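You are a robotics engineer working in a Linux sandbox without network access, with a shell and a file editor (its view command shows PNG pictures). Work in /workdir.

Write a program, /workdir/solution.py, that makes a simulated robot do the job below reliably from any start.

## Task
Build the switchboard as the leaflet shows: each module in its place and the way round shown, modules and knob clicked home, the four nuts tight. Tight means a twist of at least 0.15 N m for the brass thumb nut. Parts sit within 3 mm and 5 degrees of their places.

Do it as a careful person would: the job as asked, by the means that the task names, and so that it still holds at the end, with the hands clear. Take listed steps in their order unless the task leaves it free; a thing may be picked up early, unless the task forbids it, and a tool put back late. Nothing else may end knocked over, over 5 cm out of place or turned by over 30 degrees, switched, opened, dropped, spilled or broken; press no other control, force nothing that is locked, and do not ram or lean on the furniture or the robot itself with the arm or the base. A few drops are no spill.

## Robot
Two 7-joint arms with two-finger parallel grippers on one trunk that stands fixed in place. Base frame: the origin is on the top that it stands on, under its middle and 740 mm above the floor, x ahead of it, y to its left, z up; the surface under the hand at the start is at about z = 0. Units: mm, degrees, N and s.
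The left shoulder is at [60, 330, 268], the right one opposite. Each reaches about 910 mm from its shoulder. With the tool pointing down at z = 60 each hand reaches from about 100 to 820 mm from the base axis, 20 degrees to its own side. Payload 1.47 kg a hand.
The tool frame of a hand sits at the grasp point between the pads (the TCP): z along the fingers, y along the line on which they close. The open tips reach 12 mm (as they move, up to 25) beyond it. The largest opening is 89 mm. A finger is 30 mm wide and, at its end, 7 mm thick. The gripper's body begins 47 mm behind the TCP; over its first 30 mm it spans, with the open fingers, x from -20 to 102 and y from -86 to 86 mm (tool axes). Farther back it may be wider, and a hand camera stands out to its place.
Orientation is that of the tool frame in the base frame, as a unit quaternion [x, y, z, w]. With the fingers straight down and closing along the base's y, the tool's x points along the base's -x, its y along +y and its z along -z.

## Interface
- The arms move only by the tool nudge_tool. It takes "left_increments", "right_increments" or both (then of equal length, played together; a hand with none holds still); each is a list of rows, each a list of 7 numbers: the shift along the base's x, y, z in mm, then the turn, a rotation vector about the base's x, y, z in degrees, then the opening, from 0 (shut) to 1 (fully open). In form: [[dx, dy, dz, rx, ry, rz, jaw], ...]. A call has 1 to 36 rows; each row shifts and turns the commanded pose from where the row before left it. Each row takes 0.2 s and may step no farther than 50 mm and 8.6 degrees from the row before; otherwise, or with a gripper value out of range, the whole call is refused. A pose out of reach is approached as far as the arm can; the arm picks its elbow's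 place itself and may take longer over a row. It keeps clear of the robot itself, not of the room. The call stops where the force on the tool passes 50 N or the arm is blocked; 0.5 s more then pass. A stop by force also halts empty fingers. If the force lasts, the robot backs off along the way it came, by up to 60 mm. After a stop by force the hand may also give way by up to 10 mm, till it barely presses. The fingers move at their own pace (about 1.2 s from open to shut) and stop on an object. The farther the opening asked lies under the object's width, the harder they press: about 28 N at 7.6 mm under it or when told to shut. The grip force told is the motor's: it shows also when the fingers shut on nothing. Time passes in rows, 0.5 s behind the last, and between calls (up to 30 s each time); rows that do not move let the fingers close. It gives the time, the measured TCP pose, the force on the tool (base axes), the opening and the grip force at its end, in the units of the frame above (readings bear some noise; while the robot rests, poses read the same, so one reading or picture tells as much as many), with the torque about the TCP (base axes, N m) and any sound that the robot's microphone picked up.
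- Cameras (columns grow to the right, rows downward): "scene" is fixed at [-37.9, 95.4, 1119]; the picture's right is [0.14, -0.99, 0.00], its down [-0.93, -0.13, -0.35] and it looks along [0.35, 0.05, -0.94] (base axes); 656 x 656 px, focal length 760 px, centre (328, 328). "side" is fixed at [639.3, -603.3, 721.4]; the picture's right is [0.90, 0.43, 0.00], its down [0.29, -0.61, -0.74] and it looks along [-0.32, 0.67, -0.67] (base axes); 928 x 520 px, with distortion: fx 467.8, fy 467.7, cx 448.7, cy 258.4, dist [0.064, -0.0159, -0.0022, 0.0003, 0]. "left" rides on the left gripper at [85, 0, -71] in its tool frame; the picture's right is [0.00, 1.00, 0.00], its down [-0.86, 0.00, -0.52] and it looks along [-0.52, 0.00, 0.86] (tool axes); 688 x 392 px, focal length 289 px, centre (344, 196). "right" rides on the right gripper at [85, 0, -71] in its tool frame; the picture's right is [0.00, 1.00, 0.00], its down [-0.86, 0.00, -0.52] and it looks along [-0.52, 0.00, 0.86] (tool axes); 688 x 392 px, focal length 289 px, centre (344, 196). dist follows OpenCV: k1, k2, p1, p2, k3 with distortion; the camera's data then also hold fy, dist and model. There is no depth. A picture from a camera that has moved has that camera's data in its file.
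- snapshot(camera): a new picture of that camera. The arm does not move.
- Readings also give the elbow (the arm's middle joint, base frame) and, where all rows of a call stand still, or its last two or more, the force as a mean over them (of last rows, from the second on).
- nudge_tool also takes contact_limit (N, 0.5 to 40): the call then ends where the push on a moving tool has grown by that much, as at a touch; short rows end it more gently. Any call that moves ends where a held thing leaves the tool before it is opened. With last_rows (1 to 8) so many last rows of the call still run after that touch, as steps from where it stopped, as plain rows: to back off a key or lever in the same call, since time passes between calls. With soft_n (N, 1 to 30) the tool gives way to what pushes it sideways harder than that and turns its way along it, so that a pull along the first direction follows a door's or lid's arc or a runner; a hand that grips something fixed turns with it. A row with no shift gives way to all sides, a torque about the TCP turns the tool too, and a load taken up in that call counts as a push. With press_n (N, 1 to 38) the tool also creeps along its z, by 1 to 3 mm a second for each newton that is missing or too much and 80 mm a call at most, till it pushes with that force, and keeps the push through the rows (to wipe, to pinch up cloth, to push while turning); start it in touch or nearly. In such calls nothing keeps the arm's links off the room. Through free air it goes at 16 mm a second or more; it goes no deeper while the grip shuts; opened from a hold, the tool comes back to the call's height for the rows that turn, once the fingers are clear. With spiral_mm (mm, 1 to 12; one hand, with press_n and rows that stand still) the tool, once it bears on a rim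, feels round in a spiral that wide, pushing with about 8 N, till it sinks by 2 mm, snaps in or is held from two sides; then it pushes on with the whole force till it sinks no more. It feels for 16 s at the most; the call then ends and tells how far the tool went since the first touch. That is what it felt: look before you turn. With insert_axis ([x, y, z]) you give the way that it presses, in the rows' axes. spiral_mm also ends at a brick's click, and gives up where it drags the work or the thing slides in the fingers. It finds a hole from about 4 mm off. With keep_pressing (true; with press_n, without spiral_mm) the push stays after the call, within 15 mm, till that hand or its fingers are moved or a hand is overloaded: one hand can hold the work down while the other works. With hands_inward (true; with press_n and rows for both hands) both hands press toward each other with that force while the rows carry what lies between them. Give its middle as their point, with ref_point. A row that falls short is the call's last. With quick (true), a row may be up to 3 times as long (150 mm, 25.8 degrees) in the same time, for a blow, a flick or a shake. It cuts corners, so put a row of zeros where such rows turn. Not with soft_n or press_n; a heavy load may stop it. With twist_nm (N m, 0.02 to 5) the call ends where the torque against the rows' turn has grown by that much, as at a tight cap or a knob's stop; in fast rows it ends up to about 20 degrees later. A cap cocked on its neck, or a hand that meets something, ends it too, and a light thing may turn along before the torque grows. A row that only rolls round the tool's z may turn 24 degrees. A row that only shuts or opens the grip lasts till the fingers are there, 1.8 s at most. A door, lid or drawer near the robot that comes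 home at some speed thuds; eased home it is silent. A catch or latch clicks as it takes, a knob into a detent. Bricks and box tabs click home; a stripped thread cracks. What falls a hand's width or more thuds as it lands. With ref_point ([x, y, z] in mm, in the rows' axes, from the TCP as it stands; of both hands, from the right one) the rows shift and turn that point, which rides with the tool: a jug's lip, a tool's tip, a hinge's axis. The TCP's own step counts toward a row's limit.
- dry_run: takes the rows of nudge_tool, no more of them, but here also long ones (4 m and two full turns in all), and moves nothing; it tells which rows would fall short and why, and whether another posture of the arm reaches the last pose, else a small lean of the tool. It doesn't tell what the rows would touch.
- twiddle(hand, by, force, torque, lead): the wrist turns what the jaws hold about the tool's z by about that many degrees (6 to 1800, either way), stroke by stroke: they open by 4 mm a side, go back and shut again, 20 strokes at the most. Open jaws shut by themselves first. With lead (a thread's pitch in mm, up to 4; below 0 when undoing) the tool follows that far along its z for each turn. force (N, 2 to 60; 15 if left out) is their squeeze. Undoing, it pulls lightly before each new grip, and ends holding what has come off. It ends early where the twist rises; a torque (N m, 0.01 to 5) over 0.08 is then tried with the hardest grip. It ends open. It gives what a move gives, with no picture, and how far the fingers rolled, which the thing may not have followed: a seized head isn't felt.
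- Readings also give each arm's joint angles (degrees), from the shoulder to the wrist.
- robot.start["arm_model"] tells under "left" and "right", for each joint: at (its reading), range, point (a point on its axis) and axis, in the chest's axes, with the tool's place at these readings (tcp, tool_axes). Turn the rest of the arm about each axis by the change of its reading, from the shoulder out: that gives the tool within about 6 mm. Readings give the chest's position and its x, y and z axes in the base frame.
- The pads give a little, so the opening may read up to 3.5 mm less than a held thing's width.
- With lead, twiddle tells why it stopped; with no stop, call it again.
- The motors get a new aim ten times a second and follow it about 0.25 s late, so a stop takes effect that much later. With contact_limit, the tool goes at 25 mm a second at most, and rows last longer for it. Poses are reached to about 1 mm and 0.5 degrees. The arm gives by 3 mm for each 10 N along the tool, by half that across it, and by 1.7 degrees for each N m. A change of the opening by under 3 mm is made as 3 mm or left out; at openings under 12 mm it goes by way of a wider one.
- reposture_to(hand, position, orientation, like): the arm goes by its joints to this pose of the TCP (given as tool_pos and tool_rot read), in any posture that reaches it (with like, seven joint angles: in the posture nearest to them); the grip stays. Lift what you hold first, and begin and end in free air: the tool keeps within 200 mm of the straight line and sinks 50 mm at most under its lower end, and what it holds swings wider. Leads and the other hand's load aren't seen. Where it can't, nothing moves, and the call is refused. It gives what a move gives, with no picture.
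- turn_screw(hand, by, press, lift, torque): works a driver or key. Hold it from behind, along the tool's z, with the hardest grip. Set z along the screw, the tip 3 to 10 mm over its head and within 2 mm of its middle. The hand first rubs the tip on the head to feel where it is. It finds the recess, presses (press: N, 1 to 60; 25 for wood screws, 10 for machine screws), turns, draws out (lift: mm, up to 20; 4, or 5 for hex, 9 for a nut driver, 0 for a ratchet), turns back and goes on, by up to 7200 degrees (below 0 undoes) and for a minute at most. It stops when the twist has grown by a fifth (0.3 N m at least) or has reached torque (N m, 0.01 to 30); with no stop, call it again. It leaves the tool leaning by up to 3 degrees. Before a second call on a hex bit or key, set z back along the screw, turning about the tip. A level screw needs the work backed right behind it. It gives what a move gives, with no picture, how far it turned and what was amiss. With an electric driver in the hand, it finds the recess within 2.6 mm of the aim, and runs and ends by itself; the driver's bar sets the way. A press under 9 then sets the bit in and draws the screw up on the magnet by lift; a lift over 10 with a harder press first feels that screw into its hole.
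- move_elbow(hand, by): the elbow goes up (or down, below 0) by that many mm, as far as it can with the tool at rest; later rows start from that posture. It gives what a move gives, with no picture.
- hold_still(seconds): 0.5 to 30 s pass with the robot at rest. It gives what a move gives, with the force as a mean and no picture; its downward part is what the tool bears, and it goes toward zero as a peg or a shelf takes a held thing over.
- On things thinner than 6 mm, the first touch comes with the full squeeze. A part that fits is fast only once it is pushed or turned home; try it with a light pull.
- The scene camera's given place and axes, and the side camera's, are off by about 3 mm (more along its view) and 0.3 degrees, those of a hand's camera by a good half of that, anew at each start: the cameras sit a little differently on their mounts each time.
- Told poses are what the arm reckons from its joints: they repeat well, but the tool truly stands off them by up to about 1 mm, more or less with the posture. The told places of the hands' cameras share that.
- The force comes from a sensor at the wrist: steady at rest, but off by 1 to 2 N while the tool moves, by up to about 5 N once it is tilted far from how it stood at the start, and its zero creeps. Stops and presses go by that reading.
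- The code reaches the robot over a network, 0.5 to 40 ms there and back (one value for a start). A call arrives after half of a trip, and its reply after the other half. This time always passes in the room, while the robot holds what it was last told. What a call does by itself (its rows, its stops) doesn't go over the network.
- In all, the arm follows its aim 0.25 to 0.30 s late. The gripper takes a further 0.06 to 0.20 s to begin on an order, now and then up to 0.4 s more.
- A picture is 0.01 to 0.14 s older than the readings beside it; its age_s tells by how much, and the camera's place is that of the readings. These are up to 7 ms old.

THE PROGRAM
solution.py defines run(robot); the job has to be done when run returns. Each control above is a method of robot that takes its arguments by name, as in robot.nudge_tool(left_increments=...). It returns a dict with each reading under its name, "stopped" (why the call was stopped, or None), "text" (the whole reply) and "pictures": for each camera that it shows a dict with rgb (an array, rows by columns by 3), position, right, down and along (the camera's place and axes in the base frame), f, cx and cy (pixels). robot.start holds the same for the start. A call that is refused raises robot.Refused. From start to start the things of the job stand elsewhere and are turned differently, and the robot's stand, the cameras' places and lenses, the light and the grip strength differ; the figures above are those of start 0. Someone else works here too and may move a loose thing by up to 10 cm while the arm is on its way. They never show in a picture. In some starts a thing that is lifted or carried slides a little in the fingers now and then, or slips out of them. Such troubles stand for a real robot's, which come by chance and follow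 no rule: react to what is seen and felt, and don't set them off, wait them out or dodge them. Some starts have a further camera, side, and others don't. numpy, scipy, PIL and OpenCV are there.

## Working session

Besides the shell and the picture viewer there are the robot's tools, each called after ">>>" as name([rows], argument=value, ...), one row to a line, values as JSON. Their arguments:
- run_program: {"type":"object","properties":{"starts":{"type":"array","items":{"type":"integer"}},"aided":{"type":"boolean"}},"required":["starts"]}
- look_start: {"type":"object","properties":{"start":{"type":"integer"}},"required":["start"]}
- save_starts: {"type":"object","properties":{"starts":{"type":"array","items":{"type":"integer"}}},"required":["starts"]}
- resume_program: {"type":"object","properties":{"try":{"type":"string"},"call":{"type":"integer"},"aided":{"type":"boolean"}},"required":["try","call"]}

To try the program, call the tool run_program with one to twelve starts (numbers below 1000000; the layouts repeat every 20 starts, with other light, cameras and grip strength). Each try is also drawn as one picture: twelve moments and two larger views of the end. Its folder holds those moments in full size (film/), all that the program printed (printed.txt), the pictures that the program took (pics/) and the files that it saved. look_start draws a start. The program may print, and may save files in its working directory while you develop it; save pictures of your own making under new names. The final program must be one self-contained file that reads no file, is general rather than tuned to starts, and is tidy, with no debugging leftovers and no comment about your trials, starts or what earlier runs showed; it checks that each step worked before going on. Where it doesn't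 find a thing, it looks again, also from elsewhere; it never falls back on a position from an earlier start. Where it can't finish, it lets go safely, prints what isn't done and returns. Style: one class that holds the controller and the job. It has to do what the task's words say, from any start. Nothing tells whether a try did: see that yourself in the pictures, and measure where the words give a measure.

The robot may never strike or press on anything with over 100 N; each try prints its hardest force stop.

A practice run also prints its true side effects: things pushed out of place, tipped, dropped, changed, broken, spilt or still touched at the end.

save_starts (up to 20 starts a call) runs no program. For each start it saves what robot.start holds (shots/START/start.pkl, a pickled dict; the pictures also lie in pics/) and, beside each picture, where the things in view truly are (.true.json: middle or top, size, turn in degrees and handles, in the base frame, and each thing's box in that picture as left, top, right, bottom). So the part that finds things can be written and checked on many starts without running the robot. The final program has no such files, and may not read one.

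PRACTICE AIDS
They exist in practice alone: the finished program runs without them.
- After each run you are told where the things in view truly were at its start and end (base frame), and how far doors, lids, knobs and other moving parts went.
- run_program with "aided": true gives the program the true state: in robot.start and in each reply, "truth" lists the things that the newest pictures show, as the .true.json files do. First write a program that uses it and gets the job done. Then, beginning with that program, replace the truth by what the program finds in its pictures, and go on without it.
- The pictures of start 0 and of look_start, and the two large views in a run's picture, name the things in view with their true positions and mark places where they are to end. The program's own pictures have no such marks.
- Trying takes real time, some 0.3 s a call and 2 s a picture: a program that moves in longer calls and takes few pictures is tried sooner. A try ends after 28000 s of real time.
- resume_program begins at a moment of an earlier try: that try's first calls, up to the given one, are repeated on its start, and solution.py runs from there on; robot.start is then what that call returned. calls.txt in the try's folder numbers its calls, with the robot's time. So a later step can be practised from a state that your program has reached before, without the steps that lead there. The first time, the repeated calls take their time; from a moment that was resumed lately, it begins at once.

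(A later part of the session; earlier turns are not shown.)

```bash
cd /workdir; cat src/c_body.py src/e1_moves.py
```

```text
# ---------------------------------------------------------------- the robot's body and obstacles

def tip_reach(opening):
    """How far the fingertips stand beyond the TCP."""
    return float(np.interp(opening, (0, 12, 26, 34, 45, 55, 70, 89), (24.4, 24.9, 24.8, 24.3, 23.4, 22, 18.5, 12)))


def block(frame, size, rounding=0.0, pieces=()):
    """A box about the frame's origin, its upright edges rounded with this radius; it may hold convex pieces."""
    half = np.array(size, float) / 2
    return Record(frame=frame, back=inverse(frame), half=half, rounding=rounding, radius=norm(half), pieces=pieces)


def bounding_block(kind, frame):
    shape = shape_of(kind)
    size = np.ptp(shape.corners, axis=0)
    pieces = [] if kind in STOCK else [planes @ inverse(frame) for planes in shape.solids]
    return block(frame @ pose(shape.corners.min(0) + size / 2), size, size[0] / 2 if kind in ROUND else 0, pieces)


def stand_blocks(plate):
    """The two strips on which a plate lies, and the low tie that joins them at one end or the other."""
    foot = shifted(plate, UP * -STRIP_TOP)
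    return [block(foot @ pose(np.multiply(place, side)), size) for side in (-1, 1)
            for place, size in (((80, 0, 0), (18, 166, 2 * STRIP_TOP)), ((0, 72, 0), (160, 20, 6)))]


def corners(solid):
    return apply(solid.frame, np.array(list(product((-1, 1), repeat=3))) * solid.half)


def surface_points(solid, spacing):
    axes = [np.linspace(-1, 1, int(np.ceil(2 * half / spacing)) + 1) for half in solid.half]
    cells = np.array(list(product(*axes)))
    return apply(solid.frame, cells[np.abs(cells).max(1) == 1] * solid.half)


def distance(solid, points):
    """How far each point is from a block; inside it, less than zero."""
    def beyond(first, second):
        larger = np.maximum(first, second)
        return np.where(np.minimum(first, second) > 0, np.sqrt(first * first + second * second), larger)

    x, y, z = np.abs(solid.back[:3, :3] @ points.T + solid.back[:3, 3:]) - solid.half[:, None]
    gaps = beyond(beyond(x + solid.rounding, y + solid.rounding) - solid.rounding, z)
    if solid.pieces and (near := gaps < 18).any():
        finer = np.min([(planes[:, :3] @ points[near].T + planes[:, 3:]).max(0) for planes in solid.pieces], axis=0)
        gaps[near] = np.maximum(gaps[near], finer.clip(None, 18))
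    return gaps


def clearance(points, solids, enough=20.0):
    """The least distance from the points to any of the solids, counted up to enough."""
    columns = points.T.copy()
    middles = np.array([solid.frame[:3, 3] for solid in solids]).reshape(-1, 3)
    apart = norm(middles - middles.clip(columns.min(1), columns.max(1)))
    return min([enough] + [distance(solid, points).min() for solid, gap in zip(solids, apart) if gap < solid.radius + enough])


@lru_cache(None)
def finger_blocks(opening):
    """Tips, pads and links of both fingers, in the tool frame."""
    tip = tip_reach(opening)
    knuckle = np.array([np.interp(opening, (0, 45, 55, 89), values) for values in ((52, 70, 74, 85), (-36, -48, -52, -64))])
    root = np.array([opening / 2 + 13, tip - 44])
    along = knuckle - root
    blocks = []
    for side in (pose(), pose(yaw=180)):
        link = pose((0, *(root + knuckle) / 2), roll=heading(along)) @ pose((0, 0, -9))
        blocks += [block(side @ pose((0, opening / 2 + 3.5, tip - 5)), (30, 7, 10)),
                   block(side @ pose((0, opening / 2 + 6.5, tip - 30)), (30, 13, 42)),
                   block(side @ link, (26, norm(along), 18))]
    return blocks


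@lru_cache(None)
def hand_points(opening):
    """Points all over the fingers, and over the gripper's body with its camera, in the tool frame."""
    fingers = finger_blocks(opening)
    body = [block(pose((3, 0, -66)), (46, 102, 42)), block(pose((0, 0, -120)), (70, 100, 66)),
            block(pose((0, 0, -215)), (92, 92, 124)), block(pose((-43, 0, -96)), (26, 40, 36)),
            block(pose((88, 0, -80), pitch=-CAMERA_LEAN), (28, 34, 28)),
            block(pose((54, 0, -103), pitch=-CAMERA_LEAN), (56, 14, 10))]
    return (np.vstack([surface_points(b, 6) for b in fingers if b.half[0] == 15]),
            np.vstack([surface_points(b, 14) for b in body + [b for b in fingers if b.half[0] != 15]]))


def arm_model(start, hand):
    model = start["arm_model"][hand]
    chest = pose(start["chest position"])
    chest[:3, :3] = np.transpose(start["chest axes"])
    tool = pose(model["tcp"])
    tool[:3, :3] = Rotation.from_matrix(np.transpose(model["tool_axes"])).as_matrix()
    axes = np.array(model["axis"]) @ chest[:3, :3].T
    return Record(zero=np.array(model["at"]), limits=np.array(model["range"]), tool=chest @ tool,
                  points=apply(chest, model["point"]), axes=axes / norm(axes)[:, None], sense=np.sign(axes[0, 2]))


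def forward(arm, joints):
    """The tool's pose at these joint angles, with a point on each joint's axis and the axes."""
    turns = Rotation.from_rotvec(arm.axes * np.radians(joints - arm.zero)[:, None]).as_matrix()
    frame, points, axes = np.eye(4), np.empty((7, 3)), np.empty((7, 3))
    for i in range(7):
        points[i], axes[i] = apply(frame, arm.points[i]), frame[:3, :3] @ arm.axes[i]
        frame[:3, :3] = frame[:3, :3] @ turns[i]
        frame[:3, 3] = points[i] - frame[:3, :3] @ arm.points[i]
    return frame @ arm.tool, points, axes


def posture(arm, tool):
    """Joint angles that give this pose with the elbow straight up, or None if it is out of reach."""
    wrist = apply(tool, (0, 0, -247)) - arm.points[0]
    if norm(wrist) > 725:
        return None
    bearing = heading(wrist + [60, 0, 0])
    twist = wrap(tool_numbers(tool)[3] - bearing - 180)
    joints = np.array([arm.sense * bearing, 0, 0, 110, 0, 70, -arm.sense * twist])
    for _ in range(30):
        now, points, axes = forward(arm, joints)
        error = np.r_[difference(now, tool) * np.repeat([1 / 300, np.pi / 180], 3), -np.radians(joints[2])]
        if np.abs(error).max() < 1e-3:
            joints[6] = wrap(joints[6])
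            return joints
        rates = np.vstack([np.cross(axes, now[:3, 3] - points).T / 300, axes.T, np.eye(7)[2]])
        step = np.degrees(np.linalg.solve(rates.T @ rates + 1e-4 * np.eye(7), rates.T @ error))
        joints += step * min(1, 25 / np.abs(step).max())
    return None


def strain(arm, joints):
    """How awkward a posture is: 0 if easy, about 1 near a joint's end, infinite out of reach."""
    if joints is None or joints[3] < 18 or (joints < arm.limits[:, 0] + 2).any() or (joints > arm.limits[:, 1] - 2).any():
        return np.inf
    excess = ((45 - joints[3]) / 30, (joints[3] - 160) / 20, (abs(joints[6]) - 150) / 40,
              (abs(joints[4]) - 50) / 70, (-joints[1] - 50) / 50)
    return float(np.sum(np.clip(excess, 0, None)))


def links(arm, joints):
    """The corners of a line that runs through the arm's links, from the shoulder to the flange."""
    _, points, axes = forward(arm, joints)
    bend = points[4] + 0.67 * axes[4] * ((points[3] - points[4]) @ axes[4])
    return np.array([points[1], points[3], bend, points[4], points[6]])


def link_blocks(line):
    blocks = []
    for start, end in zip(line, line[1:]):
        along = end - start
        frame = pose((start + end) / 2, heading(along), np.degrees(np.arccos(unit(along)[2])))
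        blocks.append(block(frame, np.add((0, 0, norm(along)), 2 * LINK_RADIUS), LINK_RADIUS))
    return blocks


# ---------------------------------------------------------------- grasps

@lru_cache(None)
def grasps_of(kind):
    """The ways to hold a part, as tool poses in its frame. Only the upright ones serve for fitting it."""
    if kind in PLATES:
        width, places = (34.8, [(0, -3)]) if kind == "grid" else (27.6, [(-29, 0.5), (29, 0.5)])
        return [Record(tool=tool_pose((x, 0, z + tip_reach(width)), flip), width=width, opening=round(width) + 16,
                       cost=0.0, fits=True) for x, z in places for flip in (0, 180)]
    # Each hold is the fingers' lean from the part's z, and the x and z of the middle of their tips.
    holds = {"knob": ((0, 0, 5), (60, -4.2, 14.5), (90, -5, 8), (130, -8.5, 3), (180, 0, 11)),
             "nut": ((0, 0, 11), (60, -1, 15.5), (71, -4, 15), (130, -8.5, 9), (180, 0, 20))}.get(
        kind, ((0, 0, 21), (60, -2.9, 19), (83, -4.5, 22.5), (41, 0, 17), (23, 4.2, 16.3), (106, -3.8, 26.2),
               (130, -4, 14.5), (180, 0, 25), (83, 3, 22.5)))
    grasps, height = [], shape_of(kind).corners[:, 2].max()

    def add(tips, flip, width, cost, fits=False):
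        for aside in (0, -8, 8):
            grasps.append(Record(tool=tips @ tool_pose(UP * tip_reach(width), flip) @ pose((aside, 0, 0)), width=width,
                                 opening=round(width) + 13, cost=cost + abs(aside) / 8, fits=fits and not aside))

    for side in range(0, 360, 30 if kind in ROUND else 90):
        across = kind not in ROUND and side % 180 > 0
        width = {"knob": 25.6, "nut": 21.6}.get(kind, 22 if across and kind in NARROW else 44.6)
        for rank, (lean, x, z) in enumerate(holds):
            for flip in (0, 180) if lean % 180 else (0,):
                add(pose(yaw=side) @ pose((x, 0, z), pitch=lean), flip, width, 0.06 * rank + 0.2 * across, not (lean or across))
        for flip in (-90, 90):
            add(pose(yaw=side) @ pose((-2, 0, height / 2), pitch=90), flip, height, 1.5)
    return grasps


def is_workable(tool):
    """Whether the hand leans no farther than it can work."""
    return abs(tool[2, 1]) < 0.55 and tool[2, 2] < -0.45 and tool[2, 0] > -0.68


def off_the_table(tool, width):
    """The pose raised as far as the fingertips need to stay off the table."""
    return shifted(tool, UP * max(0, 1.5 - apply(tool, hand_points(round(width))[0])[:, 2].min()))


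# ---------------------------------------------------------------- the controller

class Switchboard:
    """Drives both arms, one at a time, and builds the switchboard.

    A step that goes wrong raises RuntimeError; the hand is then freed and the step is begun anew.
    """

    def __init__(self, robot):
        self.robot, self.readings = robot, robot.start
        self.arms = {hand: arm_model(robot.start, hand) for hand in HANDS}
        self.table = np.array([[np.inf] * 2, [-np.inf] * 2])
        for hand, arm in self.arms.items():
            self.hand, self.arm, picture = hand, arm, robot.start["pictures"][hand]
            arm.aim, arm.opening, arm.idle = self.tool(), FULL_OPENING, self.joints()
            arm.mount, arm.hue = np.eye(4), mat_colour(make_view(picture, np.eye(4)))
            self.measure_table(self.view(picture, []))
        self.board, self.leaflet, self.loose, self.stands = None, None, [], []
        self.held, self.fallen, self.lost_at = None, None, np.array([400.0, 0, 0])
        self.tare, self.snapped, self.failures, self.faults = np.zeros(3), False, [], []

    # ------------------------------------------------------------ readings and plain moves

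    def reading(self, name):
        return self.readings[f"{self.hand}_{name}"]

    def tool(self):
        frame = pose(self.reading("tool_pos"))
        frame[:3, :3] = Rotation.from_quat(self.reading("tool_rot")).as_matrix()
        return frame

    def joints(self):
        return np.array(self.reading("joint angles"))

    def force(self):
        return np.array(self.reading("contact_force")) - self.tare

    def command(self, control, **arguments):
        """Calls one of the robot's controls, and returns why it stopped early, if it did."""
        self.readings = getattr(self.robot, control)(**arguments)
        self.snapped |= "snap" in str(self.readings.get("heard"))
        stopped = self.readings["stopped"] or ""
        if stopped:
            self.arm.aim = self.tool()
        if self.held and ("left the tool" in stopped or self.reading("width") < self.held.grasp.width / 2):
            kind, self.held, self.lost_at = self.held.kind, None, self.tool()[:3, 3]
            raise RuntimeError(f"the {kind} slipped out of the fingers")
        return stopped

    def rows(self, step, count, **options):
        row = [*(np.asarray(step) / count).tolist(), self.arm.opening / FULL_OPENING]
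        return self.command("nudge_tool", **{f"{self.hand}_increments": [row] * count}, **options)

    def nudge(self, goal, stride=25, **options):
        """Moves the tool straight to a pose close by."""
        step, self.arm.aim = difference(self.arm.aim, goal), goal
        count = int(np.clip(np.ceil(max(norm(step[:3]) / stride, norm(step[3:]) / 7)), 1, 36))
        return self.rows(step, count, **options)

    def rise(self, by):
        return self.nudge(shifted(self.arm.aim, UP * by))

    def set_fingers(self, opening):
        self.arm.opening = opening
        self.rows(np.zeros(6), 1)

    def let_go(self, opening):
        """Takes the load off the hand and opens it."""
        self.nudge(self.tool())
        self.held = None
        self.set_fingers(opening)

    # ------------------------------------------------------------ keeping clear

    def robot_blocks(self, hand):
        """The camera mast, both arms' feet, and the other arm where it stands idle."""
        other = self.arms[HANDS[hand == HANDS[0]]]
        line, tool = links(other, other.idle), forward(other, other.idle)[0]
        feet = [block(pose((*arm.points[0, :2], 165)), (126, 126, 330), 63) for arm in self.arms.values()]
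        return [block(pose((8, 0, 68)), (132, 112, 136), 45), block(pose((-10, 10, 550)), (90, 90, 1100), 45), *feet,
                *link_blocks(line), block(tool @ pose((25, 0, -75)), (160, 172, 190), 50)]

    def obstacles(self, hand, without=()):
        """The robot, the walls behind the table and at its left end, and everything on it."""
        far, left = self.table[1]
        solids = self.robot_blocks(hand) + [block(pose((far + 100, 0, 400)), (200, 3000, 1600)),
                                            block(pose((300, left + 100, 400)), (3000, 200, 1600))]
        if not self.board:
            return solids + [block(pose((400, 0, 0)), (800, 3000, 200))]
        solids.append(block(self.leaflet.frame @ pose(pitch=30) @ pose((60, 0, 155)), (124, 450, 316)))
        return solids + self.stands + [bounding_block(thing.kind, thing.frame) for thing in [self.board, *self.loose]
                                       if not any(thing is other for other in without)]

    def room(self, hand, joints, opening, obstacles, load=None):
        """By how much the fingers, the hand, the arm and a load are clearer than they have to be."""
        arm = self.arms[hand]
        tool, line = forward(arm, joints)[0], links(arm, joints)
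        fingers, body = (apply(tool, points) for points in hand_points(round(opening)))
        along = np.vstack([np.linspace(start, end, 6) for start, end in zip(line, line[1:])])[3:]
        spare = [clearance(fingers, obstacles) - 2.5, clearance(body, obstacles) - 7, body[:, 2].min() - 10,
                 clearance(along, obstacles, LINK_RADIUS + 30) - LINK_RADIUS]
        return min(spare + ([] if load is None else [clearance(apply(tool, load), obstacles) - 4]))

    def effort(self, hand, tool, opening, obstacles):
        """How awkward or cramped it is to come down to this pose; infinite where it can't be done."""
        arm, cost = self.arms[hand], 0
        for height, wanted in ((0, 0), (HOVER, 10)):
            joints = posture(arm, shifted(tool, UP * height))
            if strain(arm, joints) == np.inf or (room := self.room(hand, joints, opening, obstacles)) < wanted:
                return np.inf
            cost = max(cost, strain(arm, joints) + max(0, 10 - room) / 20)
        return cost + 0.7 * sum(hand == other and norm(difference(tool, known)) < 25 for other, known in self.failures)

    def aloft(self, tool, height):
        """The pose raised to at least this height, at an easy distance from the shoulder."""
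        out = tool[:2, 3] - self.arm.points[0, :2]
        return shifted(tool, [*(unit(out) * np.clip(norm(out), 250, 600) - out), max(0, height - tool[2, 3])])

    def ways(self, goal):
        start = self.tool()
        yield [goal]
        for height in (150, 200, 260, 330):
            first, last = (shifted(tool, UP * max(0, height - tool[2, 3])) for tool in (start, goal))
            middle = self.aloft(tool_pose(np.minimum((start[:3, 3] + goal[:3, 3]) / 2, (400, np.inf, 0))), height)
            middle = turned(middle, 180 + heading(middle[:2, 3] - self.arm.points[0, :2]), middle[:3, 3])
            yield from ([last, goal], [first, goal], [first, last, goal])
            yield [self.aloft(start, height), self.aloft(goal, height), goal]
            yield [self.aloft(start, height), middle, self.aloft(goal, height), goal]

    def is_clear(self, postures, obstacles):
        """Whether the arm and its load stay clear while the joints go from each posture to the next."""
        load = surface_points(bounding_block(self.held.kind, self.held.grip), 15) if self.held else None
        opening = self.held.grasp.width if self.held else self.arm.opening
        least = min(10, *(self.room(self.hand, postures[end], opening, obstacles, load) - 2 for end in (0, -1)))
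        for start, end in zip(postures, postures[1:]):
            for joints in np.linspace(start, end, int(norm((end - start) * [1, 1, 1, 1, 0.5, 0.5, 0.3]) / 2.5) + 2):
                if forward(self.arm, joints)[0][2, 3] < 60 or self.room(self.hand, joints, opening, obstacles, load) < least:
                    return False
        return True

    def swing(self, joints):
        """Goes by the joints to a posture, in halves where the tool would stray far from the straight line."""
        places = np.array([forward(self.arm, between)[0][:3, 3] for between in np.linspace(self.joints(), joints, 9)])
        stray = norm(places - np.linspace(places[0], places[-1], 9)).max()
        if stray > 150 or places[:, 2].min() < places[[0, -1], 2].min() - 35:
            self.swing((self.joints() + joints) / 2)
            return self.swing(joints)
        goal = forward(self.arm, joints)[0]
        stopped = self.command("reposture_to", hand=self.hand, position=goal[:3, 3].tolist(), like=joints.tolist(),
                               orientation=Rotation.from_matrix(goal[:3, :3]).as_quat().tolist())
        if stopped:
            raise RuntimeError(f"the {self.hand} arm was stopped on its way")
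        self.arm.aim = goal

    def travel(self, goal):
        """Takes the hand through free air to a pose, by the first way that is clear."""
        if norm(difference(self.arm.aim, goal)) < 20:
            self.nudge(goal)
            return
        obstacles = self.obstacles(self.hand)
        for stops in self.ways(goal):
            postures = [self.joints()] + [posture(self.arm, stop) for stop in stops]
            if all(strain(self.arm, joints) < np.inf for joints in postures[1:]) and self.is_clear(postures, obstacles):
                try:
                    for joints in postures[1:]:
                        if np.abs(joints - self.joints()).max() > 1:
                            self.swing(joints)
                    return
                except self.robot.Refused:
                    continue
        raise RuntimeError(f"the {self.hand} hand found no clear way")

    def park(self):
        """Takes the hand up and out to its own side."""
        base, (right, left) = self.arm.points[0], self.table[:, 1]
        aside = np.clip(base[1] + 200 * np.sign(base[1]), right, left - 160) - base[1]
        out = np.array([np.sqrt(250 ** 2 - aside ** 2), aside])
        self.travel(tool_pose((*(base[:2] + out), 450), 180 + heading(out)))
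        self.arm.idle = self.joints()

    def use(self, hand):
        if hand != self.hand:
            self.park()
            self.hand, self.arm = hand, self.arms[hand]
```

```bash
cd /workdir; cat src/e2_looks.py
```

```text
    # ------------------------------------------------------------ looking

    def view(self, picture, solids):
        """A picture of the hand at work made ready for use, without its fingers and these solids."""
        view = make_view(picture, self.arm.mount)
        fingers = [apply(self.tool(), corners(finger)) for finger in finger_blocks(round(self.reading("width")))]
        for points in fingers + [corners(solid) for solid in solids]:
            view.usable[silhouette(view, points, 3)] = 0
        weigh_colours(view, self.arm.hue)
        view.hand = self.hand
        return view

    def snapshot(self):
        return self.view(self.robot.snapshot(camera=self.hand)["pictures"][self.hand], self.robot_blocks(self.hand))

    def measure_table(self, view):
        places = on_level(view, np.argwhere(view.mat)[::7, ::-1], 0)[:, :2]
        low, high = np.percentile(places, (0.05, 99.95), axis=0)
        self.table = np.array([np.minimum(self.table[0], low), np.maximum(self.table[1], high)])

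    def close_off(self, view):
        """Leaves out of the search what lies beyond the table or behind the leaflet."""
        outline = oblong(self.table[1, 0], np.ptp(self.table[:, 1]), self.table[1, 0] / 2, self.table[:, 1].mean())
        view.open &= silhouette(view, ring(outline, 0), 0)
        view.open[covered(view, "leaflet", self.leaflet.frame, 12)] = 0

    def lookouts(self):
        """Poses from which the cameras see all of the table, each with its hand."""
        right, left = self.table[:, 1]
        for hand, outer, inner in (("left", left - 220, 60), ("right", right + 220, -60)):
            inner += (left + right) / 2
            for x, y, lean in ((490, outer, 0), (430, outer, 19), (430, inner, 19), (490, inner, 0)):
                yield hand, camera_at((x, y, 300), 180, lean)

    def survey(self):
        """Finds everything on the table, and how the cameras sit on their mounts."""
        views = []
        for hand, tool in self.lookouts():
            self.use(hand)
            self.travel(tool)
            views.append(self.snapshot())
        across = np.arange(self.table[0, 1] + 80, self.table[1, 1] - 80, 30)
        self.leaflet = find_large(views, "leaflet", list(product(range(450, 680, 25), across, [0])), [0])
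        for view in views:
            self.close_off(view)
        self.board, *self.loose = (find_large(views, kind, list(product(range(100, 600, 30), across, [height])))
                                   for kind, height in ((0, 0), ("grid", STRIP_TOP), ("cover", STRIP_TOP)))
        self.stands = [solid for plate in self.loose for solid in stand_blocks(plate.frame)]
        for hand in reversed(HANDS):
            self.calibrate(hand)
        for view in views:
            view.camera = view.camera @ self.arms[view.hand].mount
            self.find_parts(view)

    def calibrate(self, hand):
        """Looks at a plate from three turns of the wrist alone, and fits the camera's mount to that."""
        self.use(hand)
        base, obstacles, options = self.arm.points[0], self.obstacles(hand), []
        for plate, out in product(self.loose, (0, 50, 100)):
            place = plate.frame[:3, 3] + out * unit((plate.frame[:3, 3] - base) * [1, 1, 0]) + UP * 156
            tools = [tool_pose(place, heading(place - base) + 180 + turn) for turn in (-110, 0, 110)]
            cost = sum(self.effort(hand, tool, FULL_OPENING, obstacles) for tool in tools) + out / 300 + norm(place - base) / 2000
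            options.append((cost, plate, tools))
        for _, plate, tools in sorted(options, key=lambda option: option[0])[:3]:
            views = []
            for tool in tools:
                self.travel(tool)
                views.append(self.snapshot())
            frame, mount, quality = fit_mount(views, shape_of(plate.kind), self.refound(views, plate).frame)
            if quality > 0.45:
                plate.frame, self.arm.mount = frame, mount
                return

    def large_things(self):
        return [thing for thing in [self.board, *self.loose] if thing.kind not in STOCK]

    def forget(self, thing):
        self.loose, self.lost_at = [other for other in self.loose if other is not thing], centre(thing)

    def refound(self, views, thing):
        """A known thing fitted anew; a large one that isn't where it was is sought round about."""
        found = judged(views, thing.kind, thing.frame, 3, 4) if thing is self.fallen else identified(views, thing)
        if thing.kind not in STOCK and not is_sound(found):
            found = best_of([found, find_large(views, thing.kind, thing.frame[:3, 3] + lattice(120, 30))])
        return found

    def follow_up(self, view, thing):
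        """Fits a small part anew if the view shows it well; forgets it if it is gone."""
        now = appraised([view], thing.kind, thing.frame, thing.quality)
        if now.shown > 0.6 and now.seen_from < 450 and (now.match < 0.4 or now.seen_from < max(230, 0.8 * thing.seen_from)):
            now = self.refound([view], thing)
            if is_sound(now):
                vars(thing).update(vars(now))
            elif now.match < 0.4:
                return self.forget(thing)
        view.open[covered(view, thing.kind, thing.frame, 5)] = 0

    def find_parts(self, view):
        """Brings the list of small parts up to date with what a view shows."""
        parts = sorted((thing for thing in self.loose if thing.kind in STOCK),
                       key=lambda thing: norm(centre(thing) - view.camera[:3, 3]))
        if any(thing is self.fallen for thing in parts):
            self.follow_up(view, self.fallen)
        for solid in self.stands + [bounding_block(thing.kind, thing.frame) for thing in self.large_things()]:
            view.open[silhouette(view, corners(solid).clip((-np.inf, -np.inf, 0)), 4)] = 0
        for thing in parts:
            if thing is not self.fallen:
                self.follow_up(view, thing)
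        tried = []
        while places := [place for place in blobs(view, 450) if all(norm(place - other) > 20 for other in tried)]:
            tried.append(places[0])
            thing = recognise([view], places[0])
            if is_sound(thing) and thing.shown > 0.7:
                self.loose = [other for other in self.loose if norm(centre(other) - centre(thing)) > 20] + [thing]
                view.open[covered(view, thing.kind, thing.frame, 5)] = 0

    def check_grip(self, view):
        """Measures how the held thing sits in the fingers, and takes it out of the view."""
        held, tool = self.held, self.tool()
        for slack in (2.5, 7, 14):
            grip, quality = fit_in_hand(view, shape_of(held.kind), tool, held.grip, slack)
            if is_sound(appraised([view], held.kind, tool @ grip, quality)):
                break
        else:
            raise RuntimeError(f"the {held.kind} doesn't sit in the fingers as it should")
        held.grip = grip
        hidden = covered(view, held.kind, tool @ grip, 3)
        view.usable[hidden] = view.open[hidden] = 0

    def look(self):
        """Takes a picture and brings all that it shows up to date; what it bore out gets a new seen_from."""
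        view = self.snapshot()
        if self.held:
            self.check_grip(view)
        self.close_off(view)
        for thing in self.large_things():
            now = appraised([view], thing.kind, thing.frame, thing.quality)
            if now.shown > 0.15 and now.seen_from < 330:
                now = self.refound([view], thing)
                if is_sound(now):
                    now.frame = nearest_like(thing.kind, now.frame, thing.frame)
                    vars(thing).update(vars(now))
        self.find_parts(Record(**{**vars(view), "open": view.open.copy()}))
        return view

    def confirms(self, thing):
        """Looks, and says whether that showed the thing."""
        thing.seen_from = np.inf
        self.look()
        return thing.seen_from < np.inf

    def look_round(self, place, height):
        """Two views down on a place from different sides, by the hand that gets them more easily."""
        options = []
        for hand in HANDS:
            obstacles = self.obstacles(hand)
            tools = {yaw: camera_at(apply(pose((*place[:2], height), yaw), (60, 0, 0)), yaw) for yaw in range(0, 360, 45)}
            costs = {yaw: self.effort(hand, tool, self.arms[hand].opening, obstacles) for yaw, tool in tools.items()}
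            options += [(costs[a] + costs[b] + 0.3 * (hand != self.hand) - abs(wrap(a - b)) / 900, hand, tools[a], tools[b])
                        for a, b in product(tools, tools) if abs(wrap(a - b)) >= 90]
        _, hand, *tools = min(options, key=lambda option: option[0])
        self.use(hand)
        for tool in tools:
            self.travel(tool)
            yield self.look()

    def parts(self, kind):
        return [thing for thing in self.loose if thing.kind == kind]

    def is_missing(self, kind):
        return len(self.parts(kind)) < sum(other == kind for other, *_ in STEPS[self.board.kind:])

    def inspect(self, kind, place):
        """Looks round a place for a missing part; if it isn't flat on the table, then lying anyhow, far and near."""
        for height, reach in ((280, 150), (220, 20)):
            views = []
            for view in self.look_round(place, height):
                if not self.is_missing(kind):
                    return
                views.append(view)
            for view, thing in product(views, self.loose):
                if thing.kind in STOCK:
                    view.open[covered(view, thing.kind, thing.frame, 1)] = 0
            places = place * (1, 1, 0) + lattice(reach, 10 if kind in STOCK else 20)
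            for thing in self.large_things():
                beneath = distance(bounding_block(thing.kind, thing.frame), places + UP * 17) < 0
                places[beneath, 2] = 50 if thing is self.board else 19
            found = find_askew(views, kind, places, self.large_things())
            if not is_sound(found):
                return
            place = centre(found)
        self.fallen = found
        self.loose.append(found)

    def seek(self, kind):
        """The loose parts of a kind. While one is missing the table is searched, outward from where it was lost."""
        right, left = self.table[:, 1]
        stations = [self.lost_at, *map(np.array, product((200, 400, 600), np.linspace(right + 150, left - 150, 5), [0]))]
        for place in sorted(stations, key=lambda place: norm(place - stations[0])):
            if self.is_missing(kind):
                for thing in self.loose:
                    thing.seen_from = np.inf
                with suppress(RuntimeError, self.robot.Refused):
                    self.inspect(kind, place)
        if not self.parts(kind):
            raise RuntimeError(f"no {kind} was found")
        return self.parts(kind)
```

```bash
cd /workdir; cat src/e3_job.py
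```

```text
    # ------------------------------------------------------------ planning

    def free_spots(self, part):
        """Places where a part can be set down, each followed by the cost of its detour and lack of room."""
        spots = np.array(list(product(range(180, 660, 20), np.arange(*self.table[:, 1], 20)[4:-3], [0])))
        spots = np.vstack([centre(part) * (1, 1, 0), spots])
        room = np.min([distance(solid, spots + UP * 12) for solid in self.obstacles(self.hand, [part])], axis=0)
        detour = norm(spots - centre(part)) + norm(spots - centre(self.board))
        costs, chosen = (detour - detour.min()) / 1200 + (80 - room).clip(0) / 150, []
        for i in np.argsort(costs):
            if room[i] > 42 and all(norm(spots[i] - spots[j]) > 55 for j in chosen):
                chosen.append(i)
        return np.c_[spots, costs][chosen[:24]]

    def grasp_effort(self, step, kind, obstacles):
        """How hard it is to have the hand at a step's place, with the part held as the step has it."""
        tool = step.frame @ step.grasp.tool
        raised = off_the_table(tool, step.grasp.width)
        slack = 5 if kind in PLATES else 12 if step.stage == "put" and step.frame[2, 2] < 0.9 else 0.5
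        if raised[2, 3] - tool[2, 3] > slack:
            return np.inf
        effort = self.effort(step.hand, raised, step.grasp.opening, obstacles) + abs(tool[2, 1])
        if kind == "nut" and step.stage == "fit" and effort < np.inf:
            effort += 150 / (self.free_roll(step.hand, tool, obstacles) + 1e-9) - 1
        return effort

    def steps_after(self, step, kind, goals, spots):
        """The steps that can follow one, each with its extra cost and the least number of moves still left."""
        if step.stage == "put":
            for hand, grasp in product(HANDS, grasps_of(kind)):
                if is_workable(step.frame @ grasp.tool):
                    left = 1 if grasp.fits else 2 + int(grasp.tool[2, 2] > -0.45) + int(grasp.tool[2, 2] > 0.9)
                    yield Record(stage="pick", hand=hand, grasp=grasp, frame=step.frame), grasp.cost + 0.1 * (hand != step.hand), left
            return
        for goal in goals if step.grasp.fits else ():
            yield Record(stage="fit", hand=step.hand, grasp=step.grasp, frame=goal), 1, 0
        for rest in (rest for rest in rests_of(kind) if kind in STOCK and is_workable(rest @ step.grasp.tool)):
            extra, left = 1 + 0.2 * (not is_usual(kind, rest)), 1 + int(rest[2, 2] < 0.9) + int(rest[2, 2] < -0.5)
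            for frames in placed(rest, spots[:, :3], range(0, 360, 30)):
                for frame, detour in zip(frames, spots[:, 3]):
                    yield Record(stage="put", hand=step.hand, grasp=step.grasp, frame=frame), extra + detour, left

    def plan(self, part, goals):
        """The first of the easiest moves that take a part to one of the goals, or None.

        The search goes best first over picks and puts, and works out a step's effort only when its turn comes.
        """
        obstacles = {(hand, last): self.obstacles(hand, [part, self.board] if last else [part])
                     for hand, last in product(HANDS, (False, True))}
        spots, order, reached, known = self.free_spots(part), count(), set(), {}

        def effort(step):
            key = step.stage, step.hand, step.grasp.opening, ((step.frame @ step.grasp.tool).round(2) + 0).tobytes()
            if key not in known:
                known[key] = self.grasp_effort(step, part.kind, obstacles[step.hand, step.stage == "fit"])
            return known[key]

        easiest = min(effort(Record(stage="fit", hand=hand, grasp=grasp, frame=goal))
                      for hand, grasp, goal in product(HANDS, grasps_of(part.kind), goals) if grasp.fits)
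        queue = [(0, -1, Record(stage="put", hand=self.hand, frame=part.frame, cost=0, weighed=True, first=None))]
        while queue and easiest < np.inf and len(known) < 8000:
            rank, _, step = heappop(queue)
            state = (step.hand, id(step.grasp)) if step.stage == "pick" else (step.stage, step.frame.tobytes())
            if state in reached:
                continue
            if not step.weighed:
                step.cost, step.weighed = step.cost + effort(step), True
                if step.cost < np.inf:
                    heappush(queue, (rank + effort(step) - 0.2, next(order), step))
                continue
            if step.stage == "fit":
                return Record(part=part, whole_cost=step.cost, **vars(step.first or step))
            for new, extra, left in self.steps_after(step, part.kind, goals, spots):
                new.cost, new.weighed = step.cost + extra, False
                new.first = step.first or (step if reached and step.stage == "put" else None)
                heappush(queue, (new.cost + (1.3 * left + easiest if left else 0) + 0.2, next(order), new))
            reached.add(state)
        return None

    def free_roll(self, hand, tool, obstacles):
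        """How far the hand can roll clockwise from this pose, up to one stroke."""
        arm, joints = self.arms[hand], posture(self.arms[hand], tool)
        for angle in range(15, 151, 15):
            rolled = joints + np.eye(7)[6] * arm.sense * angle
            if strain(arm, rolled) == np.inf or self.room(hand, rolled, 35, obstacles) < 0:
                return angle - 15
        return 150

    def next_move(self, kind, seat):
        """The move to make with a part of this kind: a fallen one comes first, then the one that is easiest to fit."""
        parts, moves = self.seek(kind), []
        goals = [self.board.frame @ seat @ pose(yaw=turn) for turn in ((0, 180) if kind == "grid" else like_turns(kind))]
        parts.sort(key=lambda part: (part is not self.fallen, part.frame[2, 2] < 0.9, norm(centre(part) - goals[0][:3, 3])))
        for part in parts:
            if move := self.plan(part, goals):
                if part is self.fallen or move.whole_cost < (1.8 if part.frame[2, 2] > 0.9 else 2.8):
                    return move
                moves.append(move)
        if not moves:
            raise RuntimeError(f"there is no way to take the {kind} to its place")
        return min(moves, key=lambda move: move.whole_cost)

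    # ------------------------------------------------------------ taking, carrying and setting down

    def pick(self, move):
        """Looks at the part from above, and takes it if it still lies as the move has it."""
        part, grasp, kind, planned = move.part, move.grasp, move.part.kind, move.part.frame
        self.use(move.hand)
        self.failures.append((self.hand, planned @ grasp.tool))
        if self.arm.opening != grasp.opening:
            self.set_fingers(grasp.opening)
        self.travel(shifted(planned @ grasp.tool, UP * HOVER))
        if not self.confirms(part):
            self.forget(part)
            raise RuntimeError(f"the {kind} wasn't seen where it lay")
        frame = nearest_like(kind, part.frame, planned)
        if part.kind != kind or norm(difference(planned, frame)) > 10:
            self.failures.pop()
            raise RuntimeError(f"the {kind} lies otherwise than it seemed")
        tool = off_the_table(frame @ grasp.tool, grasp.width)
        if self.effort(self.hand, tool, grasp.opening - 3, self.obstacles(self.hand, [part])) == np.inf:
            raise RuntimeError(f"there is no room to take the {kind}")
        self.nudge(shifted(tool, UP * 40))
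        if self.nudge(tool, stride=5, contact_limit=6):
            raise RuntimeError(f"the fingers met something at the {kind}")
        self.set_fingers(0)
        if abs(self.reading("width") - grasp.width) > 2.5:
            self.set_fingers(grasp.opening)
            raise RuntimeError(f"the fingers didn't close on the {kind}")
        self.held = Record(kind=kind, grasp=grasp, grip=inverse(tool) @ frame, origin=frame)
        self.forget(part)
        self.rise(HOVER)
        self.failures.pop()

    def carry_over(self, place, on_board):
        """Brings the held thing above a place on the table or the board; returns the tool's pose down there."""
        def goal():
            return (self.board.frame @ place if on_board else place) @ inverse(self.held.grip)

        height = HOVER + 10 * (self.held.kind in PLATES) - place[2, 3] if on_board else HOVER
        for _ in range(4):
            self.travel(shifted(goal(), UP * height))
            if not self.confirms(self.board) and on_board:
                raise RuntimeError("the board wasn't seen where it stood")
            if norm(difference(self.arm.aim, shifted(goal(), UP * height))) < 8:
                self.nudge(shifted(goal(), UP * height))
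                self.tare, self.snapped = np.array(self.reading("contact_force")), False
                return goal()
        raise RuntimeError(f"the {self.held.kind} didn't come to rest over its place")

    def set_down(self, frame):
        held, tool = self.held, self.carry_over(frame, False)
        if clearance(apply(frame, shape_of(held.kind).corners), [bounding_block(t.kind, t.frame) for t in self.loose]) < 2:
            raise RuntimeError(f"the place for the {held.kind} is taken")
        self.release_at(tool, frame)

    def release_at(self, tool, frame):
        held = self.held
        self.nudge(shifted(off_the_table(tool, held.grasp.width), UP * 30))
        self.nudge(off_the_table(shifted(tool, UP * -2), held.grasp.width), stride=4, contact_limit=3)
        self.let_go(held.grasp.opening)
        self.loose.append(Record(kind=held.kind, frame=frame, quality=0.5, seen_from=HOVER))
        self.rise(HOVER)

    def recover(self):
        """Gets the hand clear after a setback; what it holds goes back where it came from."""
        self.nudge(shifted(self.tool(), UP * max(0, 135 - self.tool()[2, 3])))
        if self.held:
            tool = self.held.origin @ inverse(self.held.grip)
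            self.travel(shifted(tool, UP * HOVER))
            self.release_at(tool, self.held.origin)

    # ------------------------------------------------------------ fitting the parts

    def height_over(self, goal):
        return self.tool()[2, 3] - goal[2, 3]

    def bear_down(self, goal, above, most):
        """Pushes down in small steps, giving way sideways, until low enough, a snap or this force."""
        for _ in range(45):
            push = self.force()
            if self.snapped or push[2] > most or self.height_over(goal) < above:
                break
            self.nudge(shifted(self.arm.aim, [*(0.09 * push[:2]).clip(-1.2, 1.2), -1.2 if push[2] < 8 else -2]))

    def enter(self, goal, above, engaged, most):
        """Lowers the held part until it is that far above its goal, or at least engaged; else feels for the way in."""
        if self.nudge(shifted(goal, UP * above), stride=4, contact_limit=6 if self.held.kind in PLATES else 3.5):
            self.bear_down(goal, above + 0.7, most)
        if self.height_over(goal) > engaged:
            self.nudge(self.tool())
            self.rows(np.zeros(6), 5, press_n=max(most, 9), spiral_mm=3)
            self.arm.aim = self.tool()
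        if self.height_over(goal) > engaged:
            raise RuntimeError(f"the {self.held.kind} didn't go into its place")

    def touch(self, point, opening):
        """Lifts the fingers off a part and feels down onto a point of it; returns the tool's pose if it is home."""
        self.rise(24)
        self.set_fingers(opening)
        home = shifted(self.arm.aim, point - apply(self.arm.aim, UP * tip_reach(opening)))
        self.nudge(shifted(home, UP * 19))
        self.tare = np.array(self.reading("contact_force"))
        self.nudge(shifted(home, UP * -3), stride=4, contact_limit=3)
        return home

    def click_home(self, kind, seat):
        """Presses a module or the knob home with the fingertips, astride what stands out of its face."""
        top = {"knob": KNOB_TOP, "rocker": 30.5}.get(kind, CAP_TOP)
        beside = [x - seat[0, 3] for other, x, y, _ in STEPS[:self.board.kind] if other in NARROW and y == seat[1, 3]]
        aside = -4 * sum(np.sign(gap) for gap in beside if abs(gap) < 25)
        for along in (0, 3, -3):
            home = self.touch(apply(self.board.frame @ seat, (aside, along, top)), {"fan": 20, "lamp": 22, "breaker": 33}.get(kind, 0))
            unloaded = self.arm.aim
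            self.bear_down(home, -3, 42)
            height = self.height_over(home)
            self.nudge(unloaded)
            if self.snapped and height < 2:
                return
        self.faults.append(f"a {kind} didn't click home")

    def fit_module(self, goal, seat):
        held = self.held
        self.enter(goal, *((1, 8, 19) if held.kind == "knob" else (6.5, 14.5, 14)))
        self.let_go(round(held.grasp.width) + 9)
        self.click_home(held.kind, seat)

    def fit_grid(self, goal, seat):
        self.enter(goal, -1.5, 2.5, 12)
        self.let_go(46)

    def fit_cover(self, goal, seat):
        """The fingers can't follow the cover between the modules, so it slides the rest of the way on the studs."""
        above = 60.5 + tip_reach(self.held.grasp.width) - goal[2, 3]
        self.enter(goal, above, above + 2, 8)
        self.let_go(36)
        for _ in range(3):
            home = self.touch(apply(self.board.frame, (0, 0, COVER_TOP)), 0)
            if self.height_over(home) < 1.8:
                return
            self.rows(np.zeros(6), 5, press_n=12, spiral_mm=2)
            self.arm.aim = self.tool()
        self.faults.append("the cover doesn't lie flat")

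    def fit_nut(self, goal, seat):
        stroke = max(30, self.free_roll(self.hand, goal, self.obstacles(self.hand, [self.board])))
        self.enter(goal, 2, 9, 4)
        self.held, tight = None, False
        for _ in range(3300 // stroke):
            tight = "rose to the torque" in self.command("twiddle", hand=self.hand, by=stroke, lead=0.8, torque=0.2)
            self.arm.aim, self.arm.opening = self.tool(), 31
            if tight:
                break
            back = wrap(tool_numbers(goal)[3] - tool_numbers(self.arm.aim)[3])
            self.rows([0, 0, 0, *(self.arm.aim[:3, 2] * -back)], int(abs(back) / 22) + 1)
            self.arm.aim = self.tool()
        self.set_fingers(36)
        home = self.touch(apply(self.board.frame @ seat, UP * NUT_TOP), 0)
        if not tight or self.height_over(home) > 2:
            self.faults.append("a nut isn't tight on the cover")

    # ------------------------------------------------------------ the job

    def do_step(self, kind, seat):
        """Makes one move with a part of this kind; says whether that fitted it."""
        move = self.next_move(kind, seat)
        place = pose(seat[:3, 3], round(heading((inverse(self.board.frame) @ move.frame)[:, 0]) / 30) * 30)
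        self.pick(move)
        if move.stage == "put":
            self.set_down(move.frame)
            return False
        goal = self.carry_over(place, True)
        {"grid": self.fit_grid, "cover": self.fit_cover, "nut": self.fit_nut}.get(kind, self.fit_module)(goal, seat)
        if kind == "grid":
            self.board.frame = self.board.frame @ shifted(place, -place[:3, 3])
        self.board.kind += 1
        self.rise(max(0, 135 - self.arm.aim[2, 3]))
        return True

    def build(self):
        self.survey()
        for number, (kind, *place) in enumerate(STEPS):
            self.failures = []
            for _ in range(14):
                try:
                    self.do_step(kind, pose(place))
                except (RuntimeError, self.robot.Refused) as setback:
                    print(f"Trying again: {setback}.")
                    self.recover()
                if self.board.kind > number:
                    break
            else:
                self.faults.append(f"the {kind} and the parts after it aren't fitted")
                break
        self.park()
        print("Not done: " + "; ".join(self.faults) + "." if self.faults else "The switchboard is built.")


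def run(robot):
    Switchboard(robot).build()
```

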